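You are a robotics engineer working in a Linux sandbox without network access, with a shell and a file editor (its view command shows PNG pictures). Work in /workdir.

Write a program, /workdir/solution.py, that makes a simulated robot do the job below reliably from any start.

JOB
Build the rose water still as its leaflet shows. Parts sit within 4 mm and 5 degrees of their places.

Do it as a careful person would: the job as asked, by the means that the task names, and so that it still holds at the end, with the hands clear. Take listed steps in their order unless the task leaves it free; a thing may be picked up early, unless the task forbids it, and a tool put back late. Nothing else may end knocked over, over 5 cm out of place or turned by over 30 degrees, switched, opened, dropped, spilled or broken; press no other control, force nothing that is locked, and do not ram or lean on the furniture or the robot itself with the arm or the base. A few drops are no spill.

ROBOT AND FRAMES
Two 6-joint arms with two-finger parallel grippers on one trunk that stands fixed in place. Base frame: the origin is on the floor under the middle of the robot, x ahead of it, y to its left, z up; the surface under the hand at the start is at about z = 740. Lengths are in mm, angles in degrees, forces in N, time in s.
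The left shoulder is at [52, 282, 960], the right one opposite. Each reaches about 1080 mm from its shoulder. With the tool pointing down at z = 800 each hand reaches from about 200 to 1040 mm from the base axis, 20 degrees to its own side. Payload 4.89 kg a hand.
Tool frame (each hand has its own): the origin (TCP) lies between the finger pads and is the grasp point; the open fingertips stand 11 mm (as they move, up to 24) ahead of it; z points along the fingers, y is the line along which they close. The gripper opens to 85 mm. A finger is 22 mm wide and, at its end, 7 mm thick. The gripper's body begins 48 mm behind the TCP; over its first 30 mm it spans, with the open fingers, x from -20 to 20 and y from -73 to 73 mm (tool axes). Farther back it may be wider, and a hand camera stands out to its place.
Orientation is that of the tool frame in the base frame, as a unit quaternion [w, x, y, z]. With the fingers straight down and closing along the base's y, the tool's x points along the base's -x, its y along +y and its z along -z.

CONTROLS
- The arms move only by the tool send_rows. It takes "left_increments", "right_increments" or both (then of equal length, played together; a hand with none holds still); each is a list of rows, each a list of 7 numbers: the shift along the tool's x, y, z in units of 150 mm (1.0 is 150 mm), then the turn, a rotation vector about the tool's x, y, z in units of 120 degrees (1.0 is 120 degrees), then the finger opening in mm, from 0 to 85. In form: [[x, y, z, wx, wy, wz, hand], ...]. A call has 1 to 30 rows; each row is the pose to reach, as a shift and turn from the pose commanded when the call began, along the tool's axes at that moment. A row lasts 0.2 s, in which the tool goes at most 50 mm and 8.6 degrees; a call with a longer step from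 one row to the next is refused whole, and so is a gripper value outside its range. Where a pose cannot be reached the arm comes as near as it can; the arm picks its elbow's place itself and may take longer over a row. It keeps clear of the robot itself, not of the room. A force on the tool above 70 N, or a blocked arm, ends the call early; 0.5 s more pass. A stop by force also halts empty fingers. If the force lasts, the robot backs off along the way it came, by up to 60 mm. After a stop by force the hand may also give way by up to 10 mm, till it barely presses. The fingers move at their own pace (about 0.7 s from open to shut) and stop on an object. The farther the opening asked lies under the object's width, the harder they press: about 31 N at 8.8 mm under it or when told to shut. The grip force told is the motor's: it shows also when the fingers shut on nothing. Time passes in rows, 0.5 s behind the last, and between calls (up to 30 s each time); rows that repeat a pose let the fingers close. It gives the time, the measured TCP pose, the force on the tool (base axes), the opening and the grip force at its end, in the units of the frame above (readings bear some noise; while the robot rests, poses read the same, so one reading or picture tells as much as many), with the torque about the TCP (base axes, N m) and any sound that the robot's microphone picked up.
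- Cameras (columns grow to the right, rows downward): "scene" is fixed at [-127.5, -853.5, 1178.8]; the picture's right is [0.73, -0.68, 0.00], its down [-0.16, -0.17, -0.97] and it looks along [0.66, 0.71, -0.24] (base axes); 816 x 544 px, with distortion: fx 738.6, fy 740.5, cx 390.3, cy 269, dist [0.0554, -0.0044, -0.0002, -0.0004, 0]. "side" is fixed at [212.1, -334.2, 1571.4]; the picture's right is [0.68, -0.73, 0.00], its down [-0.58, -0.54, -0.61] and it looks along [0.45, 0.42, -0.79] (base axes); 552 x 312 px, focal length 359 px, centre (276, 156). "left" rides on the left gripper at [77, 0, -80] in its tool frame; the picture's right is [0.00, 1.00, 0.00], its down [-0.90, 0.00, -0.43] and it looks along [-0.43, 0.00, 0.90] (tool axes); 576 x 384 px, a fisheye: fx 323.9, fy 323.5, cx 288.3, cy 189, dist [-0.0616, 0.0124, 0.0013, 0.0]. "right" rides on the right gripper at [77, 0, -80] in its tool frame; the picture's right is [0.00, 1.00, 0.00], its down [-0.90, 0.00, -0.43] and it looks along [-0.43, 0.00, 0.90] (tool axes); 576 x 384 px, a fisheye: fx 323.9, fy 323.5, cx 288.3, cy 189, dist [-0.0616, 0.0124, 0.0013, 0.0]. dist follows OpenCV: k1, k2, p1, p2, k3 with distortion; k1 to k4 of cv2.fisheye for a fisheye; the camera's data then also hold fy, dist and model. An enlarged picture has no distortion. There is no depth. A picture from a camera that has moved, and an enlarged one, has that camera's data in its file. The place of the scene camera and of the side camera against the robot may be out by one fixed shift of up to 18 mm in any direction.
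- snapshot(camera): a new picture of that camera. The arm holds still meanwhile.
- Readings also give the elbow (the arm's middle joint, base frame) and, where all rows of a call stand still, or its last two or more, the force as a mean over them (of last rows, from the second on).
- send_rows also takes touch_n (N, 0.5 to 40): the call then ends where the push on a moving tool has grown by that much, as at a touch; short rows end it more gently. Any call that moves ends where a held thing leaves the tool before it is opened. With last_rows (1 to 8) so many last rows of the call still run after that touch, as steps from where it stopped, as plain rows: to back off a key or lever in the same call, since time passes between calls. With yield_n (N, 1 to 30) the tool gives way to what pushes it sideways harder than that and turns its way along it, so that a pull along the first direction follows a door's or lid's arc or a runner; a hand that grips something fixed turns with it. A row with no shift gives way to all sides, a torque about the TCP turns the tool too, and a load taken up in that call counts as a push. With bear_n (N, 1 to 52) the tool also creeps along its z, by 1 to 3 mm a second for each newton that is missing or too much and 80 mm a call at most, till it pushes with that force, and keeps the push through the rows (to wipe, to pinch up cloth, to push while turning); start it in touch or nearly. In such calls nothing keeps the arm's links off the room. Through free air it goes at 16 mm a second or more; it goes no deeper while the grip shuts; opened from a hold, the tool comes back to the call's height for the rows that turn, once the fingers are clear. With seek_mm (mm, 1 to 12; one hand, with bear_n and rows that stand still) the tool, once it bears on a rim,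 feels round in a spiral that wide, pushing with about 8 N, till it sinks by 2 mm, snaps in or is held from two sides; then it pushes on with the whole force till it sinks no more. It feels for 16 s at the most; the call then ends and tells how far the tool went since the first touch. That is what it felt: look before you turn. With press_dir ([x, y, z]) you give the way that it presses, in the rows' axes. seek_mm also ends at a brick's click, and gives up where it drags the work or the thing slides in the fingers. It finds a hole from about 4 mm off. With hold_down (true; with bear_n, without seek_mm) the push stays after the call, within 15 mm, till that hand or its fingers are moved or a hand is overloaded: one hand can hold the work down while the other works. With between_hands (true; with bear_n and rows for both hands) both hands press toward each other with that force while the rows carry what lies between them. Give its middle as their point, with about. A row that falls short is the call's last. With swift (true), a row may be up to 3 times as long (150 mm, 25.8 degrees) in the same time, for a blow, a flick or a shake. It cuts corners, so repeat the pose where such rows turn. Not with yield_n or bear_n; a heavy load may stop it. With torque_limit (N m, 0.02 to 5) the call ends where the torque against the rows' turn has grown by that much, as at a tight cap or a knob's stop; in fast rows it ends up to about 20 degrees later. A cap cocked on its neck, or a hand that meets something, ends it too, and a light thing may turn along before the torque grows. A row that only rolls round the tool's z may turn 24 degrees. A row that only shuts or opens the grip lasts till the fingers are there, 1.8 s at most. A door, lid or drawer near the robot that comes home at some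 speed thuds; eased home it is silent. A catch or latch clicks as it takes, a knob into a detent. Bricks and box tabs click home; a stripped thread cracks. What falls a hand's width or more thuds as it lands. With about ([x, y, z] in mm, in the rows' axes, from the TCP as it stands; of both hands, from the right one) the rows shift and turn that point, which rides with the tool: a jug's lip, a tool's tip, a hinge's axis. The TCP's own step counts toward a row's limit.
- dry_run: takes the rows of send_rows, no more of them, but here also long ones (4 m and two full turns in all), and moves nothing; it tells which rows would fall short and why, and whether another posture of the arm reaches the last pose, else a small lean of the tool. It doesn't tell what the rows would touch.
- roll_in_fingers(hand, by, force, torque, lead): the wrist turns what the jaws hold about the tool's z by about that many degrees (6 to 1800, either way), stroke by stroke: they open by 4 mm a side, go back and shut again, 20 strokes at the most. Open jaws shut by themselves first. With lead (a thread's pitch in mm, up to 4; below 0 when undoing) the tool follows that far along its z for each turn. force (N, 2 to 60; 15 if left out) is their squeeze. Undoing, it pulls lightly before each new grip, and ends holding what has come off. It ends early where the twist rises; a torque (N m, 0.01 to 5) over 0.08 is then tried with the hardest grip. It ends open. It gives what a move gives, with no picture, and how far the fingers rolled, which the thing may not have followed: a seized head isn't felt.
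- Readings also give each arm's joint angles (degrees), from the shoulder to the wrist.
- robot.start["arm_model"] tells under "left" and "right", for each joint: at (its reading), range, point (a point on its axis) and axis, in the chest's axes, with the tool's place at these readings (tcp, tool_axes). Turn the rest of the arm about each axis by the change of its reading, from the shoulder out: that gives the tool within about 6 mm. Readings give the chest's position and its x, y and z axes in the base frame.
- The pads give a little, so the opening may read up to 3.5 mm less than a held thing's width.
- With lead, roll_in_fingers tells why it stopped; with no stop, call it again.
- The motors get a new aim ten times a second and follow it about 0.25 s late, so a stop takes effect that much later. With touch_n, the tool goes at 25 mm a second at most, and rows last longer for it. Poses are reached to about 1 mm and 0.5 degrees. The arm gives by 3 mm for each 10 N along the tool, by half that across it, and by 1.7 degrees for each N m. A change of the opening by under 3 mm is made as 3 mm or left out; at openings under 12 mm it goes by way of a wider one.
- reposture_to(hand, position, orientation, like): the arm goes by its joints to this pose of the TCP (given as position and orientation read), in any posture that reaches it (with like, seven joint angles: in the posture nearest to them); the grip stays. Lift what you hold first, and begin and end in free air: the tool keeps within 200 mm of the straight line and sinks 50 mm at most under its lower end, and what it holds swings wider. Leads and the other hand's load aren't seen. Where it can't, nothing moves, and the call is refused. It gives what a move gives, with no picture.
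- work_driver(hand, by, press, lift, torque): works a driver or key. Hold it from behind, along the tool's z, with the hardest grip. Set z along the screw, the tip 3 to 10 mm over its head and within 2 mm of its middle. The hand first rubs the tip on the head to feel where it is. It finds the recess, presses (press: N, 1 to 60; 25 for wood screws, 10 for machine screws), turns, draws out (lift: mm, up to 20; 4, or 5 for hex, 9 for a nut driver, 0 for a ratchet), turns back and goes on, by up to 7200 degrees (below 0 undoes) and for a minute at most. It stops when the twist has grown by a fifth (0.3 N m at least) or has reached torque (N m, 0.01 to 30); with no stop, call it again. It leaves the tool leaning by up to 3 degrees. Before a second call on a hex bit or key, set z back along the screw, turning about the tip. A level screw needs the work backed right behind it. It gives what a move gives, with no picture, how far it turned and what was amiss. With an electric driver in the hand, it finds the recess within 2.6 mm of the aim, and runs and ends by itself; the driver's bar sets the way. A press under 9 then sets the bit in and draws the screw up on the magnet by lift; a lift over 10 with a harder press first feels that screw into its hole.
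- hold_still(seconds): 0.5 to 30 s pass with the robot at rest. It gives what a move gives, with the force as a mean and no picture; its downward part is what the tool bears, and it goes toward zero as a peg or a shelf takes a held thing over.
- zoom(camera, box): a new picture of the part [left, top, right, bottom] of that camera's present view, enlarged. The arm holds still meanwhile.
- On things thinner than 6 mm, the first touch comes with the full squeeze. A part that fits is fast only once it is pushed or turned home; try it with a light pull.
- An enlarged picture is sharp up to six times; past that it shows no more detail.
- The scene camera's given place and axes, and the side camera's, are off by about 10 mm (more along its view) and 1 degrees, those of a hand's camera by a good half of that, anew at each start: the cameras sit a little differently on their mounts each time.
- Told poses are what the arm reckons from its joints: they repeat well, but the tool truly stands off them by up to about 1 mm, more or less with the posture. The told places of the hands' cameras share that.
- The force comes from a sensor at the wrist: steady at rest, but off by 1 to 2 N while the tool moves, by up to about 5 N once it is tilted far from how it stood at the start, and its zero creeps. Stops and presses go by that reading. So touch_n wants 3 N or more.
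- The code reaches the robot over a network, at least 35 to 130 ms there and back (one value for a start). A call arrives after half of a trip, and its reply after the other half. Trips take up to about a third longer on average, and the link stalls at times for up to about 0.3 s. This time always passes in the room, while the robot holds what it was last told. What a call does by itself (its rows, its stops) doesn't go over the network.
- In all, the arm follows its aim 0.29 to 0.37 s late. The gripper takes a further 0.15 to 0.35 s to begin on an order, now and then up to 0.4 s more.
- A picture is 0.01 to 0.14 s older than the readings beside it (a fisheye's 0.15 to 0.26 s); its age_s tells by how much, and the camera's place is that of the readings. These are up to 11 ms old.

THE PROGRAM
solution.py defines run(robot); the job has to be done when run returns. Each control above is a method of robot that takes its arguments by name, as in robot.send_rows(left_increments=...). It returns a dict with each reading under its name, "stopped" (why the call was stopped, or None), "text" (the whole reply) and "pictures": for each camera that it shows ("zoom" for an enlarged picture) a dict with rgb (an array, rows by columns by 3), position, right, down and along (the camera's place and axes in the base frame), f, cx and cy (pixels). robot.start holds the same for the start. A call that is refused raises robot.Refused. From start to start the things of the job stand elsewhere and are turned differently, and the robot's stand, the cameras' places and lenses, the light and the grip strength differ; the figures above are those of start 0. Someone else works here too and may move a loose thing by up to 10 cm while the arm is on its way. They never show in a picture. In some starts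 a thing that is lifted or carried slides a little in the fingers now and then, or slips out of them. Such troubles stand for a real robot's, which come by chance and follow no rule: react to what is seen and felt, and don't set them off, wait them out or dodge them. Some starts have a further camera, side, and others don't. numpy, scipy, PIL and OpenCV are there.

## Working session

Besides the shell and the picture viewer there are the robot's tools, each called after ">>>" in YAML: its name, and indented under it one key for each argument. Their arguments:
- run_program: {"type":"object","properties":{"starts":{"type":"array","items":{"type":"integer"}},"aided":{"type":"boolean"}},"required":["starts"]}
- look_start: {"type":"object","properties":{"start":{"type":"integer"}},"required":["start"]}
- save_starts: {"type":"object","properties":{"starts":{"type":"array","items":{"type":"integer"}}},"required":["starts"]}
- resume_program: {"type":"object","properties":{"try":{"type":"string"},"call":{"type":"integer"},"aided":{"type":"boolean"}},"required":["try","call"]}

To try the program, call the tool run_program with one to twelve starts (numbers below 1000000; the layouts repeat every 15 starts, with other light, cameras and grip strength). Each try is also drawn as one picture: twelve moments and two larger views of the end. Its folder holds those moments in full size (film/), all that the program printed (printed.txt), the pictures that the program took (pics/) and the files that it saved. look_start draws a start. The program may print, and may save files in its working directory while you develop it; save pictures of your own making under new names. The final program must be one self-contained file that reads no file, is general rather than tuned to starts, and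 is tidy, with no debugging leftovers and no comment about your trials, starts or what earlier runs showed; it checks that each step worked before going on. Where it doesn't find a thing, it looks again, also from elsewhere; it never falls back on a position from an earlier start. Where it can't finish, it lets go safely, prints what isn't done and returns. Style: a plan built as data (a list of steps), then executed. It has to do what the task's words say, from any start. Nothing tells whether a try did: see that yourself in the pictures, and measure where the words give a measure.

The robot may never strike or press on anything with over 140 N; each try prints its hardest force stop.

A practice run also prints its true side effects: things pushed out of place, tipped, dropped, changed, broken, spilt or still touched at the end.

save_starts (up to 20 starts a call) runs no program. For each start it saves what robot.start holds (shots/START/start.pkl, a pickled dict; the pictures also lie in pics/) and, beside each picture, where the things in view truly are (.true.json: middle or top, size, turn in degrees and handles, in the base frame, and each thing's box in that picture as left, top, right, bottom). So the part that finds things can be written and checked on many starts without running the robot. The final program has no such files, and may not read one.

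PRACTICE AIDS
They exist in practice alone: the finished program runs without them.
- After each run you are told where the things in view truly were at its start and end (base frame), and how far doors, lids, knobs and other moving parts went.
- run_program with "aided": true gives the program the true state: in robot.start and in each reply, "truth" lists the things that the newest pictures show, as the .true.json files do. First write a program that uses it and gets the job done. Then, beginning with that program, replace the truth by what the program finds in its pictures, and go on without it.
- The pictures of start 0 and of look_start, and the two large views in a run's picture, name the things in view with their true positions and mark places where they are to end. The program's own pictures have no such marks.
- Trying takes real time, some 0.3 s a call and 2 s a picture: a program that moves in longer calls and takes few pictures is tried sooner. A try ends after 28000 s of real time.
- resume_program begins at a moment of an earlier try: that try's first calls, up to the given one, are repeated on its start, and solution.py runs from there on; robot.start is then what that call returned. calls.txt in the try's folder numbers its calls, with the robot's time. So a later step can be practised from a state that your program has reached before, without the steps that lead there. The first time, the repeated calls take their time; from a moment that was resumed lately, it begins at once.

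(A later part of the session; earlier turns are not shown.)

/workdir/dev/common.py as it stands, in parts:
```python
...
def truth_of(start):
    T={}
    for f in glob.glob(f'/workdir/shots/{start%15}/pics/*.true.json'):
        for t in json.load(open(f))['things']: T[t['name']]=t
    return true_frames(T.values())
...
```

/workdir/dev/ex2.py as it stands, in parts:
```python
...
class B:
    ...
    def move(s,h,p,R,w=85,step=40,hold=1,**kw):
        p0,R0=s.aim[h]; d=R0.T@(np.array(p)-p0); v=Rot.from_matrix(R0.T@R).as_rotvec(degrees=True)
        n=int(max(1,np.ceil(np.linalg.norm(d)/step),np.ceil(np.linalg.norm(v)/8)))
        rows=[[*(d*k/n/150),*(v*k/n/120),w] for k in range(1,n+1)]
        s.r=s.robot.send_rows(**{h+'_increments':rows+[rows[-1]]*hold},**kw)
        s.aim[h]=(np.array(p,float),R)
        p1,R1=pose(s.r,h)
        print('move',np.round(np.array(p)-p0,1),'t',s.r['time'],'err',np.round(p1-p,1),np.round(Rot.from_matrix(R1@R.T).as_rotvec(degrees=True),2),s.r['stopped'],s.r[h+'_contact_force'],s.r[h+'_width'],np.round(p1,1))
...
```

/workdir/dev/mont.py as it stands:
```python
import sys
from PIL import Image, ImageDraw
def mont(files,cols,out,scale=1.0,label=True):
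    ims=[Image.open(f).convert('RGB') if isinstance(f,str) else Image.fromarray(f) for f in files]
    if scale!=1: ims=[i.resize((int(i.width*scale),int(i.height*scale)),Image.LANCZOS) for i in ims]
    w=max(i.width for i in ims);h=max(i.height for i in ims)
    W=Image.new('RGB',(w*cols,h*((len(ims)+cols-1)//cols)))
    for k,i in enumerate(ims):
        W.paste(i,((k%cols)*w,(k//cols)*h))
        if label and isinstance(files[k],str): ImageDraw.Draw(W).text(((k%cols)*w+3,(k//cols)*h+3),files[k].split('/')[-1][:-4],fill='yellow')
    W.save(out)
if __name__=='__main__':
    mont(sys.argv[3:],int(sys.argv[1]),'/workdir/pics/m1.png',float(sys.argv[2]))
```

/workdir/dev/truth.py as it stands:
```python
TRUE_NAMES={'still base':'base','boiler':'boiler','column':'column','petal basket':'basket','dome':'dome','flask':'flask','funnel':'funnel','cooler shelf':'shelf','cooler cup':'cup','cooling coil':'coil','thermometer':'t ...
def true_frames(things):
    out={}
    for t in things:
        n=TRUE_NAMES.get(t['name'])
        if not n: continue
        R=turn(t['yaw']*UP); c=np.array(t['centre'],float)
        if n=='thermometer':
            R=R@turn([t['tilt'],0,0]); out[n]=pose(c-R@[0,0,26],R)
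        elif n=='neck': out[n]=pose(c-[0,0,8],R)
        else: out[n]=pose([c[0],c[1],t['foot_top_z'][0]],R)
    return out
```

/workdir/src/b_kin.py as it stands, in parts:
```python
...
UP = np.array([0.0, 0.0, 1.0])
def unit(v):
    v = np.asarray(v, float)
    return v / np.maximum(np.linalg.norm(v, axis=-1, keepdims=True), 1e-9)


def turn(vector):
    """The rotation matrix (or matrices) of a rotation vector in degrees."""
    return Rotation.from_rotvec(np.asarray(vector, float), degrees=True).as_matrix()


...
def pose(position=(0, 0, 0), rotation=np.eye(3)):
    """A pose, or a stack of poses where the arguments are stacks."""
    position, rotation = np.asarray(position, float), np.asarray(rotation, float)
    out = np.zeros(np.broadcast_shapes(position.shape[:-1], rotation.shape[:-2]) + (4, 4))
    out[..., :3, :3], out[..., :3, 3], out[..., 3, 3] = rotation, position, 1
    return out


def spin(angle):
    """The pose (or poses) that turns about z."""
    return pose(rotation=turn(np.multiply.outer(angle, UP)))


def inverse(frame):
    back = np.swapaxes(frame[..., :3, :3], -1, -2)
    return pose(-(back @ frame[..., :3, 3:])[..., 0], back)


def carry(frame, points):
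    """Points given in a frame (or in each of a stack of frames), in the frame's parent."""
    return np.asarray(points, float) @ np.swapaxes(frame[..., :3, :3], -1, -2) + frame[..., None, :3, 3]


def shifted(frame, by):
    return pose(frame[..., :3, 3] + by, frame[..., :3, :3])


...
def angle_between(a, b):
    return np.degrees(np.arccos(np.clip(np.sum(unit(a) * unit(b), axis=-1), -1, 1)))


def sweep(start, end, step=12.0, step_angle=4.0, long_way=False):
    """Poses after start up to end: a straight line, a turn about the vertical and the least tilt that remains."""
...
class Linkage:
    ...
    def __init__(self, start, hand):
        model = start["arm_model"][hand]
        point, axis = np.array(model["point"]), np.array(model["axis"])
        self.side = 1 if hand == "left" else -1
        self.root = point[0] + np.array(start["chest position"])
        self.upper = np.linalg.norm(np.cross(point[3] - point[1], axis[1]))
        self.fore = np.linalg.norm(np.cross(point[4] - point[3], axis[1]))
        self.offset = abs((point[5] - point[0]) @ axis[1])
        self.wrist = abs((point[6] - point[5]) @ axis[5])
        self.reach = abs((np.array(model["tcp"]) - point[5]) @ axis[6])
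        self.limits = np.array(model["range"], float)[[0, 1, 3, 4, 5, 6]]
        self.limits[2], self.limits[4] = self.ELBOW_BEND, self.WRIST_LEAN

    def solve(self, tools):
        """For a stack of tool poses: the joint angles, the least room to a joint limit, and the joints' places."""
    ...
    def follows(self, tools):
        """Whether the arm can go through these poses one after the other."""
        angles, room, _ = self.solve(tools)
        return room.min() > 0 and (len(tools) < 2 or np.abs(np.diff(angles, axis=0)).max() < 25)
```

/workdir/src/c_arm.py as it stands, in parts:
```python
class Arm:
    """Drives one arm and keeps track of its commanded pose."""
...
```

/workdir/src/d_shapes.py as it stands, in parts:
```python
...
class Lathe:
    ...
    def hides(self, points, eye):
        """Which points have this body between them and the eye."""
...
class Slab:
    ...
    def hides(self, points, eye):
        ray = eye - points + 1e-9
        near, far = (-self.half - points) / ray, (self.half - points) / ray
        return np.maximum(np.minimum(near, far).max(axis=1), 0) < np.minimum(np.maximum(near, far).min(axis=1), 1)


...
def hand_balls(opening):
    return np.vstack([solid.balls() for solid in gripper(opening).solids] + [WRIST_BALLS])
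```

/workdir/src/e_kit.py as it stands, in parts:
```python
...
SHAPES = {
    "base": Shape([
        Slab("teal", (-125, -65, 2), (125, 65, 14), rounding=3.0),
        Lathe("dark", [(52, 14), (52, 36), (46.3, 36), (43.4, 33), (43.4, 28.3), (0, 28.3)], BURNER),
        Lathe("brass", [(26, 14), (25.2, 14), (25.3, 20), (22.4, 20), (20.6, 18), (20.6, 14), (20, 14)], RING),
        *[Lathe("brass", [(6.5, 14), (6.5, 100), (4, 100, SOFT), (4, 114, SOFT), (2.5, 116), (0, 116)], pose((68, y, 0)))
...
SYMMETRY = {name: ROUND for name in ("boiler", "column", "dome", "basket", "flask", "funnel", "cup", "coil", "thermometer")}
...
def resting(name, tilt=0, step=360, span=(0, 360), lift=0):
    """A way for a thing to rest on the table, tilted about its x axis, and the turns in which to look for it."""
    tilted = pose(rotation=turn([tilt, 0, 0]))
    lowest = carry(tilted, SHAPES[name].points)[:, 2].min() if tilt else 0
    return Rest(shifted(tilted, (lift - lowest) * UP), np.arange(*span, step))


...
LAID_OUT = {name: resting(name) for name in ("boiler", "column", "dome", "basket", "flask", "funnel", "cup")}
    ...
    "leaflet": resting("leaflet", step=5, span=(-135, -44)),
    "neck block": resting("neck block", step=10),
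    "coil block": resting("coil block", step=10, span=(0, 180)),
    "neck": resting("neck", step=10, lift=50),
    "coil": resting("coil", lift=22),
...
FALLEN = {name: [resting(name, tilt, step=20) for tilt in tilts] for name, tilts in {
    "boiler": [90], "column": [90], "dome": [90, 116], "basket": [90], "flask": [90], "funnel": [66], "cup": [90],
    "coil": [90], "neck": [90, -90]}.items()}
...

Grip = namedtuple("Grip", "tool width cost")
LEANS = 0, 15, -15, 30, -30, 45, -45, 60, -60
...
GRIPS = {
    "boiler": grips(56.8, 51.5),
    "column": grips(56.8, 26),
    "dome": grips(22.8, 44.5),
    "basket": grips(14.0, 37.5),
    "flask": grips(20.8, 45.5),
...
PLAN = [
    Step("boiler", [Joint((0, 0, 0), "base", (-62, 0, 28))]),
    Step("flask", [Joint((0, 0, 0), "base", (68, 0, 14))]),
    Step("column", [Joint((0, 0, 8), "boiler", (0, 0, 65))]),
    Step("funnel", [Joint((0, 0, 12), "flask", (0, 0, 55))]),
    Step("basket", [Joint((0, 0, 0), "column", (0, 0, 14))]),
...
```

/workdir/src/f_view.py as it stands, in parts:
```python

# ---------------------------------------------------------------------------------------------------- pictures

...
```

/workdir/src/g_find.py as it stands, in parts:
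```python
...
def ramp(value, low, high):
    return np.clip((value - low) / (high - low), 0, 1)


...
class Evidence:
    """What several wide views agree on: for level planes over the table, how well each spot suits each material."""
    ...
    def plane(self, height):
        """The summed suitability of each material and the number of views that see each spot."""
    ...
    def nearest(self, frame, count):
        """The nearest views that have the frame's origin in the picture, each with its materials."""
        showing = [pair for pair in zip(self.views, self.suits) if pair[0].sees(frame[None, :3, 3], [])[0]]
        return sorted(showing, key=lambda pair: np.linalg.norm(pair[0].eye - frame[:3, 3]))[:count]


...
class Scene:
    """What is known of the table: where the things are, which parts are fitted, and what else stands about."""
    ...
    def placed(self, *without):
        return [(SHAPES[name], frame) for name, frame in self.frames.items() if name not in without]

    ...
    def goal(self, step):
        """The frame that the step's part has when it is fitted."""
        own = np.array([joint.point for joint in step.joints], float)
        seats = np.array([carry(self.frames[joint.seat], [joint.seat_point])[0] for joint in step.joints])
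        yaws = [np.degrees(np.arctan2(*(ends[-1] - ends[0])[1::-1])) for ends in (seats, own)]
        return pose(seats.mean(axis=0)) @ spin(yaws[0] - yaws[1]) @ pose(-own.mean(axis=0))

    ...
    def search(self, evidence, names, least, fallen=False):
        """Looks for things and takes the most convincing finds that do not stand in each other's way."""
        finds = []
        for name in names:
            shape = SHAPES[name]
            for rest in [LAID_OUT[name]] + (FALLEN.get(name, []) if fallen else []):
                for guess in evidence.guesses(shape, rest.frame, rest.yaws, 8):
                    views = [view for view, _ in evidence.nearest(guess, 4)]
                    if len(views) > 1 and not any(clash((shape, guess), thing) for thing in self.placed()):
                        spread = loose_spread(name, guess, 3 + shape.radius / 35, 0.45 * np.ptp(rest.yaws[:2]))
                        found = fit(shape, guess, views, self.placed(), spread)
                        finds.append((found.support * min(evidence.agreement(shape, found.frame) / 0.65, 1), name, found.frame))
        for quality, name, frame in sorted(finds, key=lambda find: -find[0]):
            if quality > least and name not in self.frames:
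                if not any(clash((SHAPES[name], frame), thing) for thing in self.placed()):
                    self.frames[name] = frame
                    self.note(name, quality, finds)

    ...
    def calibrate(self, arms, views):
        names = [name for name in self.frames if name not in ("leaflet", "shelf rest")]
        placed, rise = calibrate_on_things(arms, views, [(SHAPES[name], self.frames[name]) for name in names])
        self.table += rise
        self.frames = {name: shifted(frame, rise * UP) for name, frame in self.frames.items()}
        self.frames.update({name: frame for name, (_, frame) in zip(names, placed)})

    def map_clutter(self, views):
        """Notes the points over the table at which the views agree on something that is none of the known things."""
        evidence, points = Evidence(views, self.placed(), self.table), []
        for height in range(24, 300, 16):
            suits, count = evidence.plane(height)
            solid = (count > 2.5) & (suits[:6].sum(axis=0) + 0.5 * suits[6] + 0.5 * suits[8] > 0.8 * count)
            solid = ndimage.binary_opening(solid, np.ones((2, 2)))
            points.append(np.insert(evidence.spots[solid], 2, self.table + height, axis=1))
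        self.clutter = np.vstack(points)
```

View /workdir/pics/m1.png

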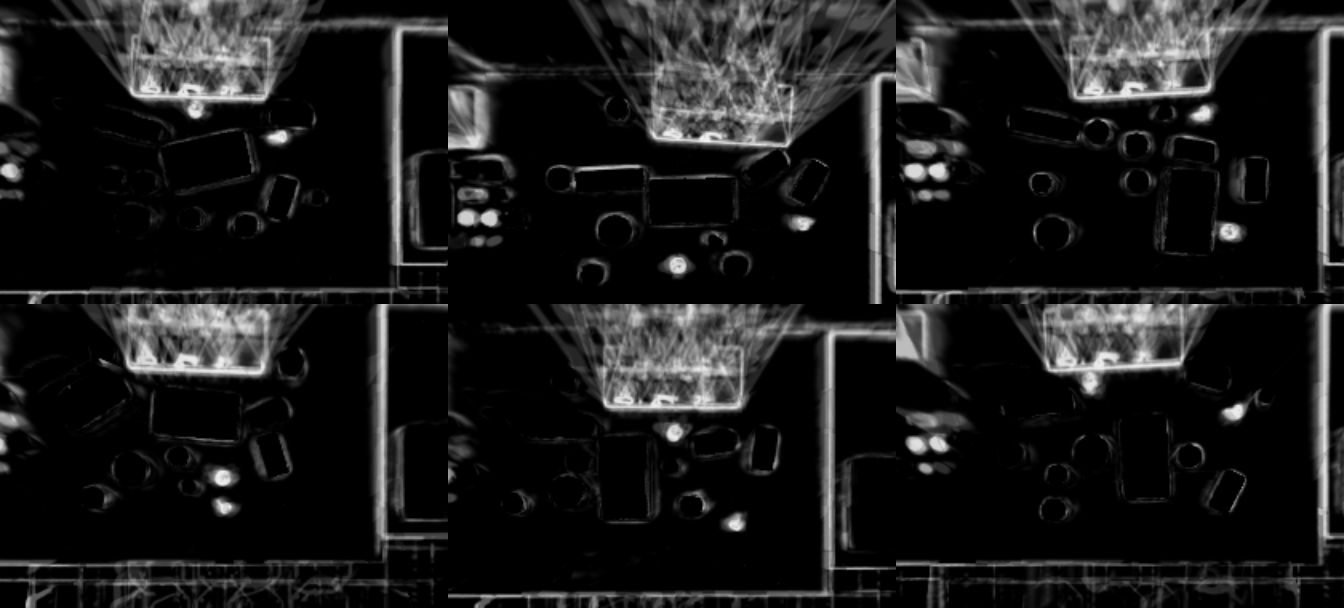

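```bash
cd /workdir && python3 - <<'E'
import pickle,numpy as np
d=pickle.load(open('shots/0/start.pkl','rb')); print(d['arm_model']['left']['range'], [k for k in d], d['pictures']['left'].keys())
s=open('/workdir/src/g_find.py').read()
a=s.index('    def map_clutter')
s=s[:a]+'''    def add_stands(self, evidence):
        """Adds the blocks and the rest, which lie under the parts that are laid out on them."""
        for name, (part, seat, yaws) in STANDS.items():
            if part in self.frames and name not in self.frames:
                views = [view for view, _ in evidence.nearest(self.frames[part], 4)]
                guesses = self.frames[part] @ spin(np.array(yaws)) @ pose(-np.array(seat))
                finds = [fit(SHAPES[name], guess, views, self.placed(), (1, 1, 0, 0, 0, 6 * (len(yaws) > 1))) for guess in guesses]
                self.frames[name] = max(finds, key=lambda found: found.support).frame

    def map_clutter(self, views):
        """Notes where the views agree that something stands on the table that is none of the known things."""
        evidence, points = Evidence(views, self.placed(), self.table), []
        known = cKDTree(np.vstack([carry(frame, shape.points) for shape, frame in self.placed()])[:, :2])
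        solid = known.query(evidence.spots, distance_upper_bound=40)[0] > 30
        for height in range(16, 90, 12):
            suits, count = evidence.plane(height)
            solid &= (count > 1.5) & (suits[:MATERIALS.index("glass")].sum(axis=0) > 0.7 * count)
            solid = ndimage.binary_opening(solid, np.ones((2, 2)))
            points.append(np.insert(evidence.spots[solid], 2, self.table + height, axis=1))
        self.clutter = np.vstack(points)
'''
s=s.replace('''if name not in ("leaflet", "shelf rest")]''','''if name not in ("leaflet", *STANDS)]''').replace("rest.frame, rest.yaws, 8)","rest.frame, rest.yaws, 10)")
open('/workdir/src/g_find.py','w').write(s)
s=open('/workdir/src/e_kit.py').read()
s=s.replace('''    "neck block": resting("neck block", step=10),
    "coil block": resting("coil block", step=10, span=(0, 180)),
''','')
s=s.replace('''Grip = namedtuple''','''# What some parts are laid out on: the part, where it sits on its stand, and how the stand may be turned under it.
STANDS = {"neck block": ("neck", (-15, 0, 50), [0]), "shelf rest": ("shelf", (0, 0, 12), [0]),
          "coil block": ("coil", (-28, 0, 22), range(0, 360, 15))}

Grip = namedtuple''')
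open('/workdir/src/e_kit.py','w').write(s)
E
cat > src/h_plan.py <<'E'


# ---------------------------------------------------------------------------------------------------- planning

HOVER = 100.0
BEST_ROOM = 25.0


def downward(x, y, z, yaw=0, lean=0):
    """A tool pose with the fingers down, leaning away from the camera's side."""
    return pose((x, y, z), turn(yaw * UP) @ turn([0, 180 - lean, 0]))


def backed(tool, distance):
    return tool @ pose(np.multiply.outer(distance, -UP))


Load = namedtuple("Load", "name frame")


class Space:
    """Measures how much room an arm has among the things on the table."""

    def __init__(self, scene, *without):
        self.table, self.placed = scene.table, scene.placed(*without)
        self.tree = cKDTree(np.vstack([carry(frame, shape.points) for shape, frame in self.placed] + [scene.clutter, -UP]))

    def room_of(self, centres, radii):
        """The least gap between a set of balls and the things or the table, for each of a stack of such sets."""
        radii = np.broadcast_to(radii, centres.shape[:-1])
        gaps = centres[..., 2] - self.table - radii
        for size in (radii < 10), (radii >= 10):
            near = size & (centres[..., 2] - radii < self.tree.maxes[2] + BEST_ROOM)
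            if near.any():
                far = self.tree.query(centres[near], distance_upper_bound=radii[near].max() + BEST_ROOM)[0]
                gaps[near] = np.minimum(gaps[near], far - radii[near])
        return np.minimum(gaps.min(axis=-1), BEST_ROOM)

    def hand_room(self, tools, opening):
        balls = hand_balls(round(opening))
        return self.room_of(carry(tools, balls[:, :3]), balls[:, 3])

    def arm_room(self, arm, tools):
        elbow, outer, knuckle, centre = np.swapaxes(arm.linkage.solve(tools)[2], 0, 1)
        forearm = [outer + share * (elbow - outer) for share in np.linspace(0, 0.8, 7)]
        wrist = [(outer + knuckle) / 2, knuckle, (knuckle + centre) / 2]
        return self.room_of(np.stack(forearm + wrist, axis=1), 68.0)

    def load_room(self, name, frames):
        points = SHAPES[name].points
        return self.room_of(carry(frames, points[::len(points) // 400 + 1]), 0.0)

    def room(self, arm, tools, load=None):
        room = np.minimum(self.hand_room(tools, arm.opening), self.arm_room(arm, tools))
        return room if load is None else np.minimum(room, self.load_room(load.name, tools @ load.frame))

    def lift(self, name, frame):
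        """How far a part has to rise from a frame to be clear of what it stands in."""
        heights = np.arange(10.0, 130.0, 4.0)
        clear = self.load_room(name, shifted(frame, heights[:, None] * UP)) > 14
        return heights[np.argmax(clear)] if clear.any() else heights[-1]

    def unseen(self, point, eyes):
        hidden = np.zeros(len(eyes), bool)
        for shape, frame in self.placed:
            hidden |= shape.hides(carry(inverse(frame), eyes), carry(inverse(frame), [point])[0])
        return hidden

    def costs(self, arm, name, frame, grip, opening, lift):
        """What it costs to hold a part in a frame with a grip, for each turn of the part that looks the same."""
        tools = frame @ SYMMETRY[name] @ grip.tool
        ends = np.stack([tools, backed(tools, HOVER), shifted(tools, (lift + 25) * UP)])
        angles, play, _ = arm.linkage.solve(ends.reshape(-1, 4, 4))
        angles, play = angles.reshape(3, -1, 6), play.reshape(3, -1).min(axis=0)
        across = -arm.linkage.side * tools[:, 1, 3]
        able = (play > 1) & (np.ptp(angles, axis=0).max(axis=1) < 70) & (across < 330) & (tools[:, 2, 2] < 0.1)
        costs = np.full(len(tools), np.inf)
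        if able.any():
            tools, path = tools[able], np.concatenate([ends[:, able], backed(tools[able], 40)[None]]).reshape(-1, 4, 4)
            hand = self.hand_room(path, opening).reshape(4, -1).min(axis=0)
            links = self.arm_room(arm, path).reshape(4, -1).min(axis=0)
            eyes = carry(backed(tools, HOVER / 2), [(77, 0, -80)])[:, 0]
            costs[able] = (np.where(np.minimum(hand, links) < 1.5, np.inf, grip.cost) +
                           3 * ramp(hand, 16, 0) ** 2 + 3 * ramp(links, BEST_ROOM, 0) + 1.5 * ramp(play[able], 16, 0) +
                           (angle_between(tools[:, :3, 2], -UP) / 45) ** 2 + 1.5 * ramp(across[able], -100, 330) ** 2 +
                           np.abs(angles[0, able, 5]) / 400 + self.unseen(carry(tools[0], [(0, 0, 15)])[0], eyes))
        return costs

    def route(self, arm, goal, load=None):
        """Closely spaced poses that take the hand to a goal with room to spare, or None."""
        start = arm.aim
        inward = [unit((arm.linkage.root - end[:3, 3]) * [1, 1, 0]) for end in (start, goal)]
        ways = [[]]
        for height in np.arange(max(start[2, 3], goal[2, 3]), self.table + 420, 35):
            for pull in (0, 70, 160, 280):
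                ways.append([shifted(end, (height - end[2, 3]) * UP + pull * back) for end, back in zip((start, goal), inward)])
                rise = [shifted(end, min(height - end[2, 3], 70) * UP) for end in (start, goal)]
                ways.append([rise[0], *ways[-1], rise[1]])
        ways.sort(key=lambda way: np.linalg.norm(np.diff([end[:3, 3] for end in [start, *way, goal]], axis=0), axis=1).sum())
        ends = self.room(arm, np.array([start, goal]), load)
        for wanted, way, long_way in itertools.product((20, 8), ways, (False, True)):
            stops = [start, *way, goal]
            tools = np.concatenate([sweep(a, b, long_way=long_way and i == len(way) // 2)
                                    for i, (a, b) in enumerate(zip(stops, stops[1:]))])
            if arm.linkage.follows(np.concatenate([start[None], tools])):
                needed = np.minimum.reduce([np.full(len(tools), wanted)] + [
                    room - 1 + 0.2 * np.linalg.norm(tools[:, :3, 3] - end[:3, 3], axis=1) for room, end in zip(ends, (start, goal))])
                if all(np.all(self.room(arm, tools[part], load) >= needed[part]) for part in (slice(2, None, 5), slice(None))):
                    return tools
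        return None


Option = namedtuple("Option", "cost arm grip turn")
Move = namedtuple("Move", "cost arm grip turn target")


def reaching(grip):
    return min(grip.width + 18, 85)


def releasing(grip):
    return min(grip.width + 11, 85)


def options(space, arms, name, frame, grips, opening):
    """For each arm and grip, the best turn in which to hold a part that is in a frame."""
    lift, found = space.lift(name, frame), []
    for arm, grip in itertools.product(arms, grips):
        costs = space.costs(arm, name, frame, grip, opening(grip), lift)
        found.append(Option(costs.min(), arm, grip, SYMMETRY[name][np.argmin(costs)]))
    return found


def best_move(picks, places, target):
    return min((Move(pick.cost + place.cost, pick.arm, pick.grip, pick.turn, target) for pick, place in zip(picks, places)),
               key=lambda move: move.cost)


def free_spots(space, count):
    """Spots on the table, within easy reach of both arms, that are farthest from everything."""
    spots = np.stack(np.meshgrid(np.arange(450, 800, 20), np.arange(-300, 301, 20)), axis=-1).reshape(-1, 2)
    gaps = np.minimum(cKDTree(space.tree.data[:, :2]).query(spots)[0], 140) - 0.1 * np.abs(spots - (600, 0)).sum(axis=1)
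    found = []
    for spot in spots[np.argsort(-gaps)]:
        if len(found) < count and all(np.linalg.norm(spot - other) > 150 for other in found):
            found.append(spot)
    return found


def resting_places(space, name):
    """Frames in which a part can be put down on the way."""
    rest = LAID_OUT[name]
    if name in (part for part, _, _ in STANDS.values()):
        rest = FALLEN[name][0]
    middle = carry(rest.frame, [SHAPES[name].middle])[0] * [1, 1, 0]
    return [pose([*spot, space.table]) @ spin(yaw) @ pose(-middle) @ rest.frame
            for spot in free_spots(space, 2) for yaw in rest.yaws[::max(len(rest.yaws) // 6, 1)]]


def plan_move(scene, arms, name, goal):
    """The best way to take a part to its goal, or else to a place from which it can be taken there."""
    space, grips = Space(scene, name), GRIPS[name]
    picks = options(space, arms, name, scene.frames[name], grips, reaching)
    places = options(space, arms, name, goal, grips, releasing)
    best = best_move(picks, places, None)
    if best.cost > min(pick.cost for pick in picks) + min(place.cost for place in places) + 4:
        for frame in resting_places(space, name):
            between = options(space, arms, name, frame, grips, reaching)
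            first = best_move(picks, between, frame)
            first = first._replace(cost=first.cost + best_move(between, places, None).cost + 3)
            best = min(best, first, key=lambda move: move.cost)
    return best
E
cat > dev/layouts.py <<'E'
# true layouts for offline planning; leaflet poses from surveys
LEAF={0:(1045,123,-91.7),1:(902,-111,-93.8),6:(1053,-17,-87.2),7:(1145,134,-92.5),9:(1027,46,-90.5),10:(1155,68,-87.3)}
if os.path.exists('/workdir/dev/leaf.json'): LEAF.update({int(k):v for k,v in json.load(open('/workdir/dev/leaf.json')).items()})
def layout(s):
    sc=Scene(); T=truth_of(s)
    if 'neck' in T: T['neck block']=T['neck']@pose((15,0,-50))
    if s%15 in LEAF: x,y,a=LEAF[s%15]; T['leaflet']=pose((x,y,740))@spin(a)
    sc.frames=T; return sc
class Sim:
    def __init__(s,st): s.start=st
def sim_arms(s):
    st=pickle.load(open(f'/workdir/shots/{s%15}/start.pkl','rb')); return [Arm(Sim(st),h) for h in('left','right')]
E
cat > dev/t11.py <<'E'
exec(open('dev/common.py').read()); exec(open('dev/layouts.py').read())
for s in map(int,sys.argv[1:]):
    sc=layout(s); arms=sim_arms(s); out=[]; t0=time.time()
    for a in arms: a.aim=downward(450,650*a.linkage.side,1100)
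    for st in PLAN:
        n=st.part; goal=sc.goal(st)
        if n in sc.frames:
          for k in range(3):
            m=plan_move(sc,arms,n,goal); tg=goal if m.target is None else m.target
            if not np.isfinite(m.cost): out.append(n[:4]+' NONE'); break
            a=m.arm; sp=Space(sc,n); pick=sc.frames[n]@m.turn@m.grip.tool; o=options(sp,[a],n,tg,[m.grip],releasing)[0]; put=tg@o.turn@m.grip.tool
            a.opening=reaching(m.grip); r1=Space(sc).route(a,backed(pick,HOVER))
            a.opening=m.grip.width; a.aim=shifted(pick,sp.lift(n,sc.frames[n])*UP); r2=sp.route(a,shifted(put,sp.lift(n,tg)*UP),Load(n,inverse(m.grip.tool))); a.aim=backed(put,HOVER)
            out.append('%s %s%.1f %d/%d%s%s%s'%(n[:4],a.hand[0].upper(),m.cost,angle_between(pick[:3,2],-UP),angle_between(put[:3,2],-UP),' r1!'*(r1 is None),' r2!'*(r2 is None),' RELAY'*(m.target is not None)))
            sc.frames[n]=tg
            if m.target is None: break
        sc.frames[n]=goal
    print(s,'%.0fs'%(time.time()-t0),' | '.join(out),flush=True)
E
python3 dev/t11.py 0 1 2 3 4 5 6 7 > /tmp/a.txt & python3 dev/t11.py 8 9 10 11 12 13 14 > /tmp/b.txt; wait; cat /tmp/a.txt /tmp/b.txt
```

```text
[[-170.0, 170.0], [-95.0, 112.0], [0.0, 0.0], [2.0, 164.0], [-66.0, 273.0], [-170.0, 170.0], [-175.0, 175.0]] ['stopped', 'text', 'time', 'left_position', 'left_orientation', 'left_contact_force', 'left_moment', 'left_width', 'left_grasp_force', 'left_joint angles', 'left_elbow', 'right_position', 'right_orientation', 'right_contact_force', 'right_moment', 'right_width', 'right_grasp_force', 'right_joint angles', 'right_elbow', 'chest position', 'chest axes', 'pictures', 'arm_model'] dict_keys(['position', 'right', 'down', 'along', 'f', 'cx', 'cy', 'fy', 'dist', 'model', 'age_s', 'rgb'])
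0 12s boil L0.0 0/0 | flas L0.7 15/15 | colu L0.0 0/0 | funn R0.2 0/0 | bask L0.6 0/0 | dome L0.0 0/0 | shel R0.4 0/0 | cup L0.2 0/0 | coil R2.1 15/15 | neck L0.4 0/0 | ther R4.2 21/50
1 17s boil L0.1 0/0 | flas R0.2 0/0 | colu L1.0 14/14 | funn R0.0 0/0 | bask L0.7 0/0 | dome L0.0 0/0 | shel R0.2 0/0 | cup R0.0 0/0 | coil R1.4 0/0 | neck L0.5 0/0 | ther R3.3 30/40
2 9s boil L0.5 0/0 | flas L0.3 0/0 | colu L0.5 0/0 | funn R0.0 0/0 | bask L1.1 0/0 | dome L0.5 0/0 | shel R0.3 0/0 | cup R0.1 0/0 | coil R1.4 0/0 | neck L0.5 0/0 | ther R3.0 30/40
3 6s boil L0.0 0/0 | flas L0.7 15/15 | colu L0.0 0/0 | funn L0.5 15/15 | bask L0.6 0/0 | dome L0.6 15/15 | shel R2.1 29/29 | cup L0.6 15/15 | coil R3.1 29/29 | neck L1.2 14/14 | ther L3.2 30/40
4 5s boil L0.0 0/0 | flas R0.3 0/0 | colu L0.1 0/0 | funn R0.3 0/0 | bask L1.2 15/15 | dome L0.6 15/15 | shel R0.6 0/0 | cup R0.2 0/0 | coil R1.8 0/0 | neck L0.6 0/0 | ther R3.2 30/40
5 6s boil L0.0 0/0 | flas R0.0 0/0 | colu L0.0 0/0 | funn R0.0 0/0 | bask L0.8 0/0 | dome L1.5 29/29 | shel R0.3 0/0 | cup R0.5 15/15 | coil R2.0 15/15 | neck L1.2 14/14 | ther R3.5 30/40
6 18s boil L0.7 0/0 | flas R0.1 0/0 | colu L0.7 0/0 | funn R0.7 15/15 | bask L1.3 0/0 | dome R0.1 0/0 | shel R0.3 0/0 | cup R0.1 0/0 | coil R1.4 0/0 | neck L0.9 0/0 | ther R3.0 30/40
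7 12s boil L0.5 15/15 | flas L0.6 15/15 | colu L0.5 15/15 | funn L0.5 15/15 | bask L1.1 15/15 | dome L3.5 45/45 | shel L1.2 15/15 | cup R4.4 45/45 | coil L2.9 15/15 | neck NONE | ther L3.2 30/40
8 5s boil L0.0 0/0 | flas R0.3 0/0 | colu L0.0 0/0 | funn R0.3 0/0 | bask L0.6 0/0 | dome L0.0 0/0 | shel R0.5 0/0 | cup R0.8 0/0 | coil R1.7 0/0 | neck L0.2 0/0 | ther R3.1 30/40
9 12s boil L0.0 0/0 | flas L0.2 0/0 | colu L0.7 15/15 | funn L0.2 0/0 | bask L0.6 0/0 | dome L0.0 0/0 | shel R1.0 0/0 | cup L0.1 0/0 | coil L2.1 15/15 | neck L0.2 0/0 | ther R3.8 30/40
10 13s boil L0.7 15/15 | flas L3.0 30/30 | colu L0.7 15/15 | funn R0.7 15/15 | bask L1.3 15/15 | dome L0.7 15/15 | shel R0.4 0/0 | cup R0.1 0/0 | coil R2.9 29/29 | neck L1.1 14/15 | ther R3.1 30/40
11 6s boil L0.0 0/0 | flas R0.7 15/15 | colu L0.0 0/0 | funn R0.7 15/15 | bask L0.6 0/0 | dome L0.1 0/0 | shel R0.9 15/15 | cup R0.7 15/15 | coil R2.1 15/15 | neck L1.0 14/14 | ther R4.2 31/40
12 6s boil L0.0 0/0 | flas R0.7 15/15 | colu L0.0 0/0 | funn R0.7 15/15 | bask L0.6 0/0 | dome L0.0 0/0 | shel R0.9 15/15 | cup R0.7 15/15 | coil R2.1 15/15 | neck L1.1 14/14 | ther R4.0 10/60
13 5s boil L0.0 0/0 | flas R0.2 0/0 | colu L0.0 0/0 | funn R0.2 0/0 | bask L0.6 0/0 | dome L0.0 0/0 | shel R0.4 0/0 | cup R0.2 0/0 | coil R1.5 0/0 | neck L0.4 0/0 | ther R3.7 30/40
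14 6s boil L0.8 15/15 | flas L0.7 15/15 | colu L0.8 15/15 | funn L1.5 15/15 | bask L1.5 15/15 | dome R0.9 15/15 | shel R3.0 29/29 | cup R1.7 29/29 | coil R3.1 29/29 | neck NONE | ther R3.0 31/40
```

```bash
cd /workdir && wc -l src/*.py && cat src/a_head.py src/b_kin.py src/c_arm.py
```

```text
   14 src/a_head.py
  128 src/b_kin.py
   82 src/c_arm.py
  199 src/d_shapes.py
  153 src/e_kit.py
  198 src/f_view.py
  220 src/g_find.py
  172 src/h_plan.py
 1166 total
"""Build the rose water still with two arms, guided by the hand cameras.

Lengths are in mm. Angles are in degrees unless a name says otherwise. A pose is a 4 x 4 matrix in the base frame.
"""
import functools
import itertools
from collections import namedtuple

import cv2
import numpy as np
from scipy import ndimage, optimize
from scipy.spatial import cKDTree
from scipy.spatial.transform import Rotation


# ---------------------------------------------------------------------------------------------------- poses

UP = np.array([0.0, 0.0, 1.0])


def unit(v):
    v = np.asarray(v, float)
    return v / np.maximum(np.linalg.norm(v, axis=-1, keepdims=True), 1e-9)


def turn(vector):
    """The rotation matrix (or matrices) of a rotation vector in degrees."""
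    return Rotation.from_rotvec(np.asarray(vector, float), degrees=True).as_matrix()


def turn_vector(matrix):
    return Rotation.from_matrix(matrix).as_rotvec(degrees=True)


def pose(position=(0, 0, 0), rotation=np.eye(3)):
    """A pose, or a stack of poses where the arguments are stacks."""
    position, rotation = np.asarray(position, float), np.asarray(rotation, float)
    out = np.zeros(np.broadcast_shapes(position.shape[:-1], rotation.shape[:-2]) + (4, 4))
    out[..., :3, :3], out[..., :3, 3], out[..., 3, 3] = rotation, position, 1
    return out


def spin(angle):
    """The pose (or poses) that turns about z."""
    return pose(rotation=turn(np.multiply.outer(angle, UP)))


def inverse(frame):
    back = np.swapaxes(frame[..., :3, :3], -1, -2)
    return pose(-(back @ frame[..., :3, 3:])[..., 0], back)


def carry(frame, points):
    """Points given in a frame (or in each of a stack of frames), in the frame's parent."""
    return np.asarray(points, float) @ np.swapaxes(frame[..., :3, :3], -1, -2) + frame[..., None, :3, 3]


def shifted(frame, by):
    return pose(frame[..., :3, 3] + by, frame[..., :3, :3])


def frame_from(position, z, y):
    """The pose with this z axis whose y axis is nearest to the one given."""
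    z = unit(z)
    x = unit(np.cross(y, z))
    return pose(position, np.stack(np.broadcast_arrays(x, np.cross(z, x), z), axis=-1))


def heading(frame):
    return np.degrees(np.arctan2(frame[1, 0], frame[0, 0]))


def angle_between(a, b):
    return np.degrees(np.arccos(np.clip(np.sum(unit(a) * unit(b), axis=-1), -1, 1)))


def sweep(start, end, step=12.0, step_angle=4.0, long_way=False):
    """Poses after start up to end: a straight line, a turn about the vertical and the least tilt that remains."""
    x, y, z, w = Rotation.from_matrix(end[:3, :3] @ start[:3, :3].T).as_quat()
    twist = (np.degrees(2 * np.arctan2(z, w)) + 180) % 360 - 180
    if long_way:
        twist -= np.copysign(360, twist)
    tilt = turn_vector(turn(-twist * UP) @ end[:3, :3] @ start[:3, :3].T)
    way = end[:3, 3] - start[:3, 3]
    count = int(np.ceil(max(np.linalg.norm(way) / step, np.hypot(twist, np.linalg.norm(tilt)) / step_angle, 1)))
    share = np.arange(1, count + 1)[:, None] / count
    return pose(start[:3, 3] + share * way, turn(share * twist * UP) @ turn(share * tilt) @ start[:3, :3])


# ---------------------------------------------------------------------------------------------------- the arms

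class Linkage:
    """The kinematics of one arm in its elbow-up posture, measured off the robot's own arm model."""

    JOINT_MARGIN = 4.0
    ELBOW_BEND = 12.0, 152.0
    WRIST_LEAN = 25.0, 155.0

    def __init__(self, start, hand):
        model = start["arm_model"][hand]
        point, axis = np.array(model["point"]), np.array(model["axis"])
        self.side = 1 if hand == "left" else -1
        self.root = point[0] + np.array(start["chest position"])
        self.upper = np.linalg.norm(np.cross(point[3] - point[1], axis[1]))
        self.fore = np.linalg.norm(np.cross(point[4] - point[3], axis[1]))
        self.offset = abs((point[5] - point[0]) @ axis[1])
        self.wrist = abs((point[6] - point[5]) @ axis[5])
        self.reach = abs((np.array(model["tcp"]) - point[5]) @ axis[6])
        self.limits = np.array(model["range"], float)[[0, 1, 3, 4, 5, 6]]
        self.limits[2], self.limits[4] = self.ELBOW_BEND, self.WRIST_LEAN

    def solve(self, tools):
        """For a stack of tool poses: the joint angles, the least room to a joint limit, and the joints' places."""
        x, z = tools[:, :3, 0], tools[:, :3, 2]
        centre = tools[:, :3, 3] - self.reach * z
        way = centre - self.root
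        sideways = np.clip(self.offset / np.hypot(way[:, 0], way[:, 1]), -1, 1)
        swing = np.arctan2(way[:, 1], way[:, 0]) + self.side * np.arcsin(sideways)
        ahead = np.stack([np.cos(swing), np.sin(swing), 0 * swing], axis=1)
        across = np.cross(UP, ahead)
        link = unit(np.cross(z, across))
        way = way - self.wrist * link
        far, high = np.sum(way * ahead, axis=1), way[:, 2]
        cosine = (far ** 2 + high ** 2 - self.upper ** 2 - self.fore ** 2) / (2 * self.upper * self.fore)
        bend = np.arccos(np.clip(cosine, -1, 1))
        lift = np.arctan2(far, high) - np.arctan2(self.fore * np.sin(bend), self.upper + self.fore * np.cos(bend))
        pitch = lift + bend + np.arctan2(link[:, 2], np.sum(link * ahead, axis=1))
        pitch = (pitch + np.radians(77)) % (2 * np.pi) - np.radians(77)
        lean = np.arccos(np.clip(-self.side * np.sum(z * across, axis=1), -1, 1))
        roll = self.side * np.arctan2(np.sum(np.cross(link, x) * z, axis=1), -np.sum(link * x, axis=1))
        angles = np.degrees(np.stack([-self.side * swing, lift, bend, pitch, lean, roll], axis=1))
        room = np.minimum(angles - self.limits[:, 0], self.limits[:, 1] - angles).min(axis=1) - self.JOINT_MARGIN
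        elbow = self.root + self.upper * (np.sin(lift)[:, None] * ahead + np.cos(lift)[:, None] * UP)
        knuckle = centre - self.wrist * link
        places = np.stack([elbow, knuckle + self.side * self.offset * across, knuckle, centre], axis=1)
        return angles, room, places

    def follows(self, tools):
        """Whether the arm can go through these poses one after the other."""
        angles, room, _ = self.solve(tools)
        return room.min() > 0 and (len(tools) < 2 or np.abs(np.diff(angles, axis=0)).max() < 25)


class Arm:
    """Drives one arm and keeps track of its commanded pose."""

    FAST, STEADY, SLOW = (44.0, 8.0), (28.0, 6.0), (10.0, 2.5)

    def __init__(self, robot, hand):
        self.robot, self.hand = robot, hand
        self.linkage = Linkage(robot.start, hand)
        self.reading = robot.start
        self.aim = self.tool
        self.opening = 85.0
        self.mount = np.eye(4)

    @property
    def tool(self):
        w, x, y, z = self.reading[self.hand + "_orientation"]
        return pose(self.reading[self.hand + "_position"], Rotation.from_quat([x, y, z, w]).as_matrix())

    @property
    def width(self):
        return float(np.clip(self.reading[self.hand + "_width"], 0, 85))

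    @property
    def force(self):
        return np.array(self.reading[self.hand + "_contact_force"], float)

    def send(self, tools, rest=2, **options):
        """Plays the poses as the rows of one call and tells whether the hand got to the last of them."""
        steps = inverse(self.aim) @ tools
        rows = np.column_stack([steps[:, :3, 3] / 150, turn_vector(steps[:, :3, :3]) / 120,
                                np.full(len(steps), self.opening)]).tolist()
        self.reading = self.robot.send_rows(**{self.hand + "_increments": rows + rows[-1:] * rest}, **options)
        self.aim = tools[-1]
        if not self.reading["stopped"] and not self.is_at(self.aim, 1.2, 0.7):
            self.reading = self.robot.hold_still(seconds=0.8)
        if self.reading["stopped"] or not self.is_at(self.aim, 2.0, 1.0):
            self.aim = self.tool
            return False
        return True

    def is_at(self, tool, distance, angle):
        error = inverse(tool) @ self.tool
        return np.linalg.norm(error[:3, 3]) < distance and np.linalg.norm(turn_vector(error[:3, :3])) < angle

    def follow(self, tools, pace):
        """Goes along closely spaced poses, starting and ending gently."""
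        tools = np.concatenate([self.aim[None], tools])
        steps = inverse(tools[:-1]) @ tools[1:]
        cost = np.maximum(np.linalg.norm(steps[:, :3, 3], axis=1) / pace[0],
                          np.linalg.norm(turn_vector(steps[:, :3, :3]), axis=1) / pace[1])
        done = np.concatenate([[0], np.cumsum(cost + 1e-6)])
        calls = int(np.ceil(done[-1] / 22))
        for call in range(calls):
            speeds = next(s for s in map(self.ramp, itertools.count(1)) if s.sum() >= done[-1] / calls)
            at = np.interp((call + np.cumsum(speeds) / speeds.sum()) * done[-1] / calls, done, np.arange(len(done)))
            index = np.minimum(at.astype(int), len(steps) - 1)
            share = (at - index)[:, None]
            part = pose(share * steps[index, :3, 3], turn(share * turn_vector(steps[index, :3, :3])))
            if not self.send(tools[index] @ part):
                return False
        return True

    @staticmethod
    def ramp(count):
        rows = np.arange(count)
        return np.minimum(0.3 * (1 + np.minimum(rows, rows[::-1])), 1)

    def glide(self, tool, pace=STEADY):
        return self.follow(sweep(self.aim, tool), pace)

    def feel(self, tool, step=4.0, force=4.0):
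        """Goes straight to a pose but stops at a touch; tells whether it got there."""
        tools = sweep(self.aim, tool, step, 2.0)
        return all(self.send(tools[i:i + 28], rest=1, touch_n=force) for i in range(0, len(tools), 28))

    def set_opening(self, opening):
        opening = float(np.clip(opening, 0, 85))
        if opening != self.opening:
            self.opening = opening
            self.send(self.aim[None], rest=3)
```

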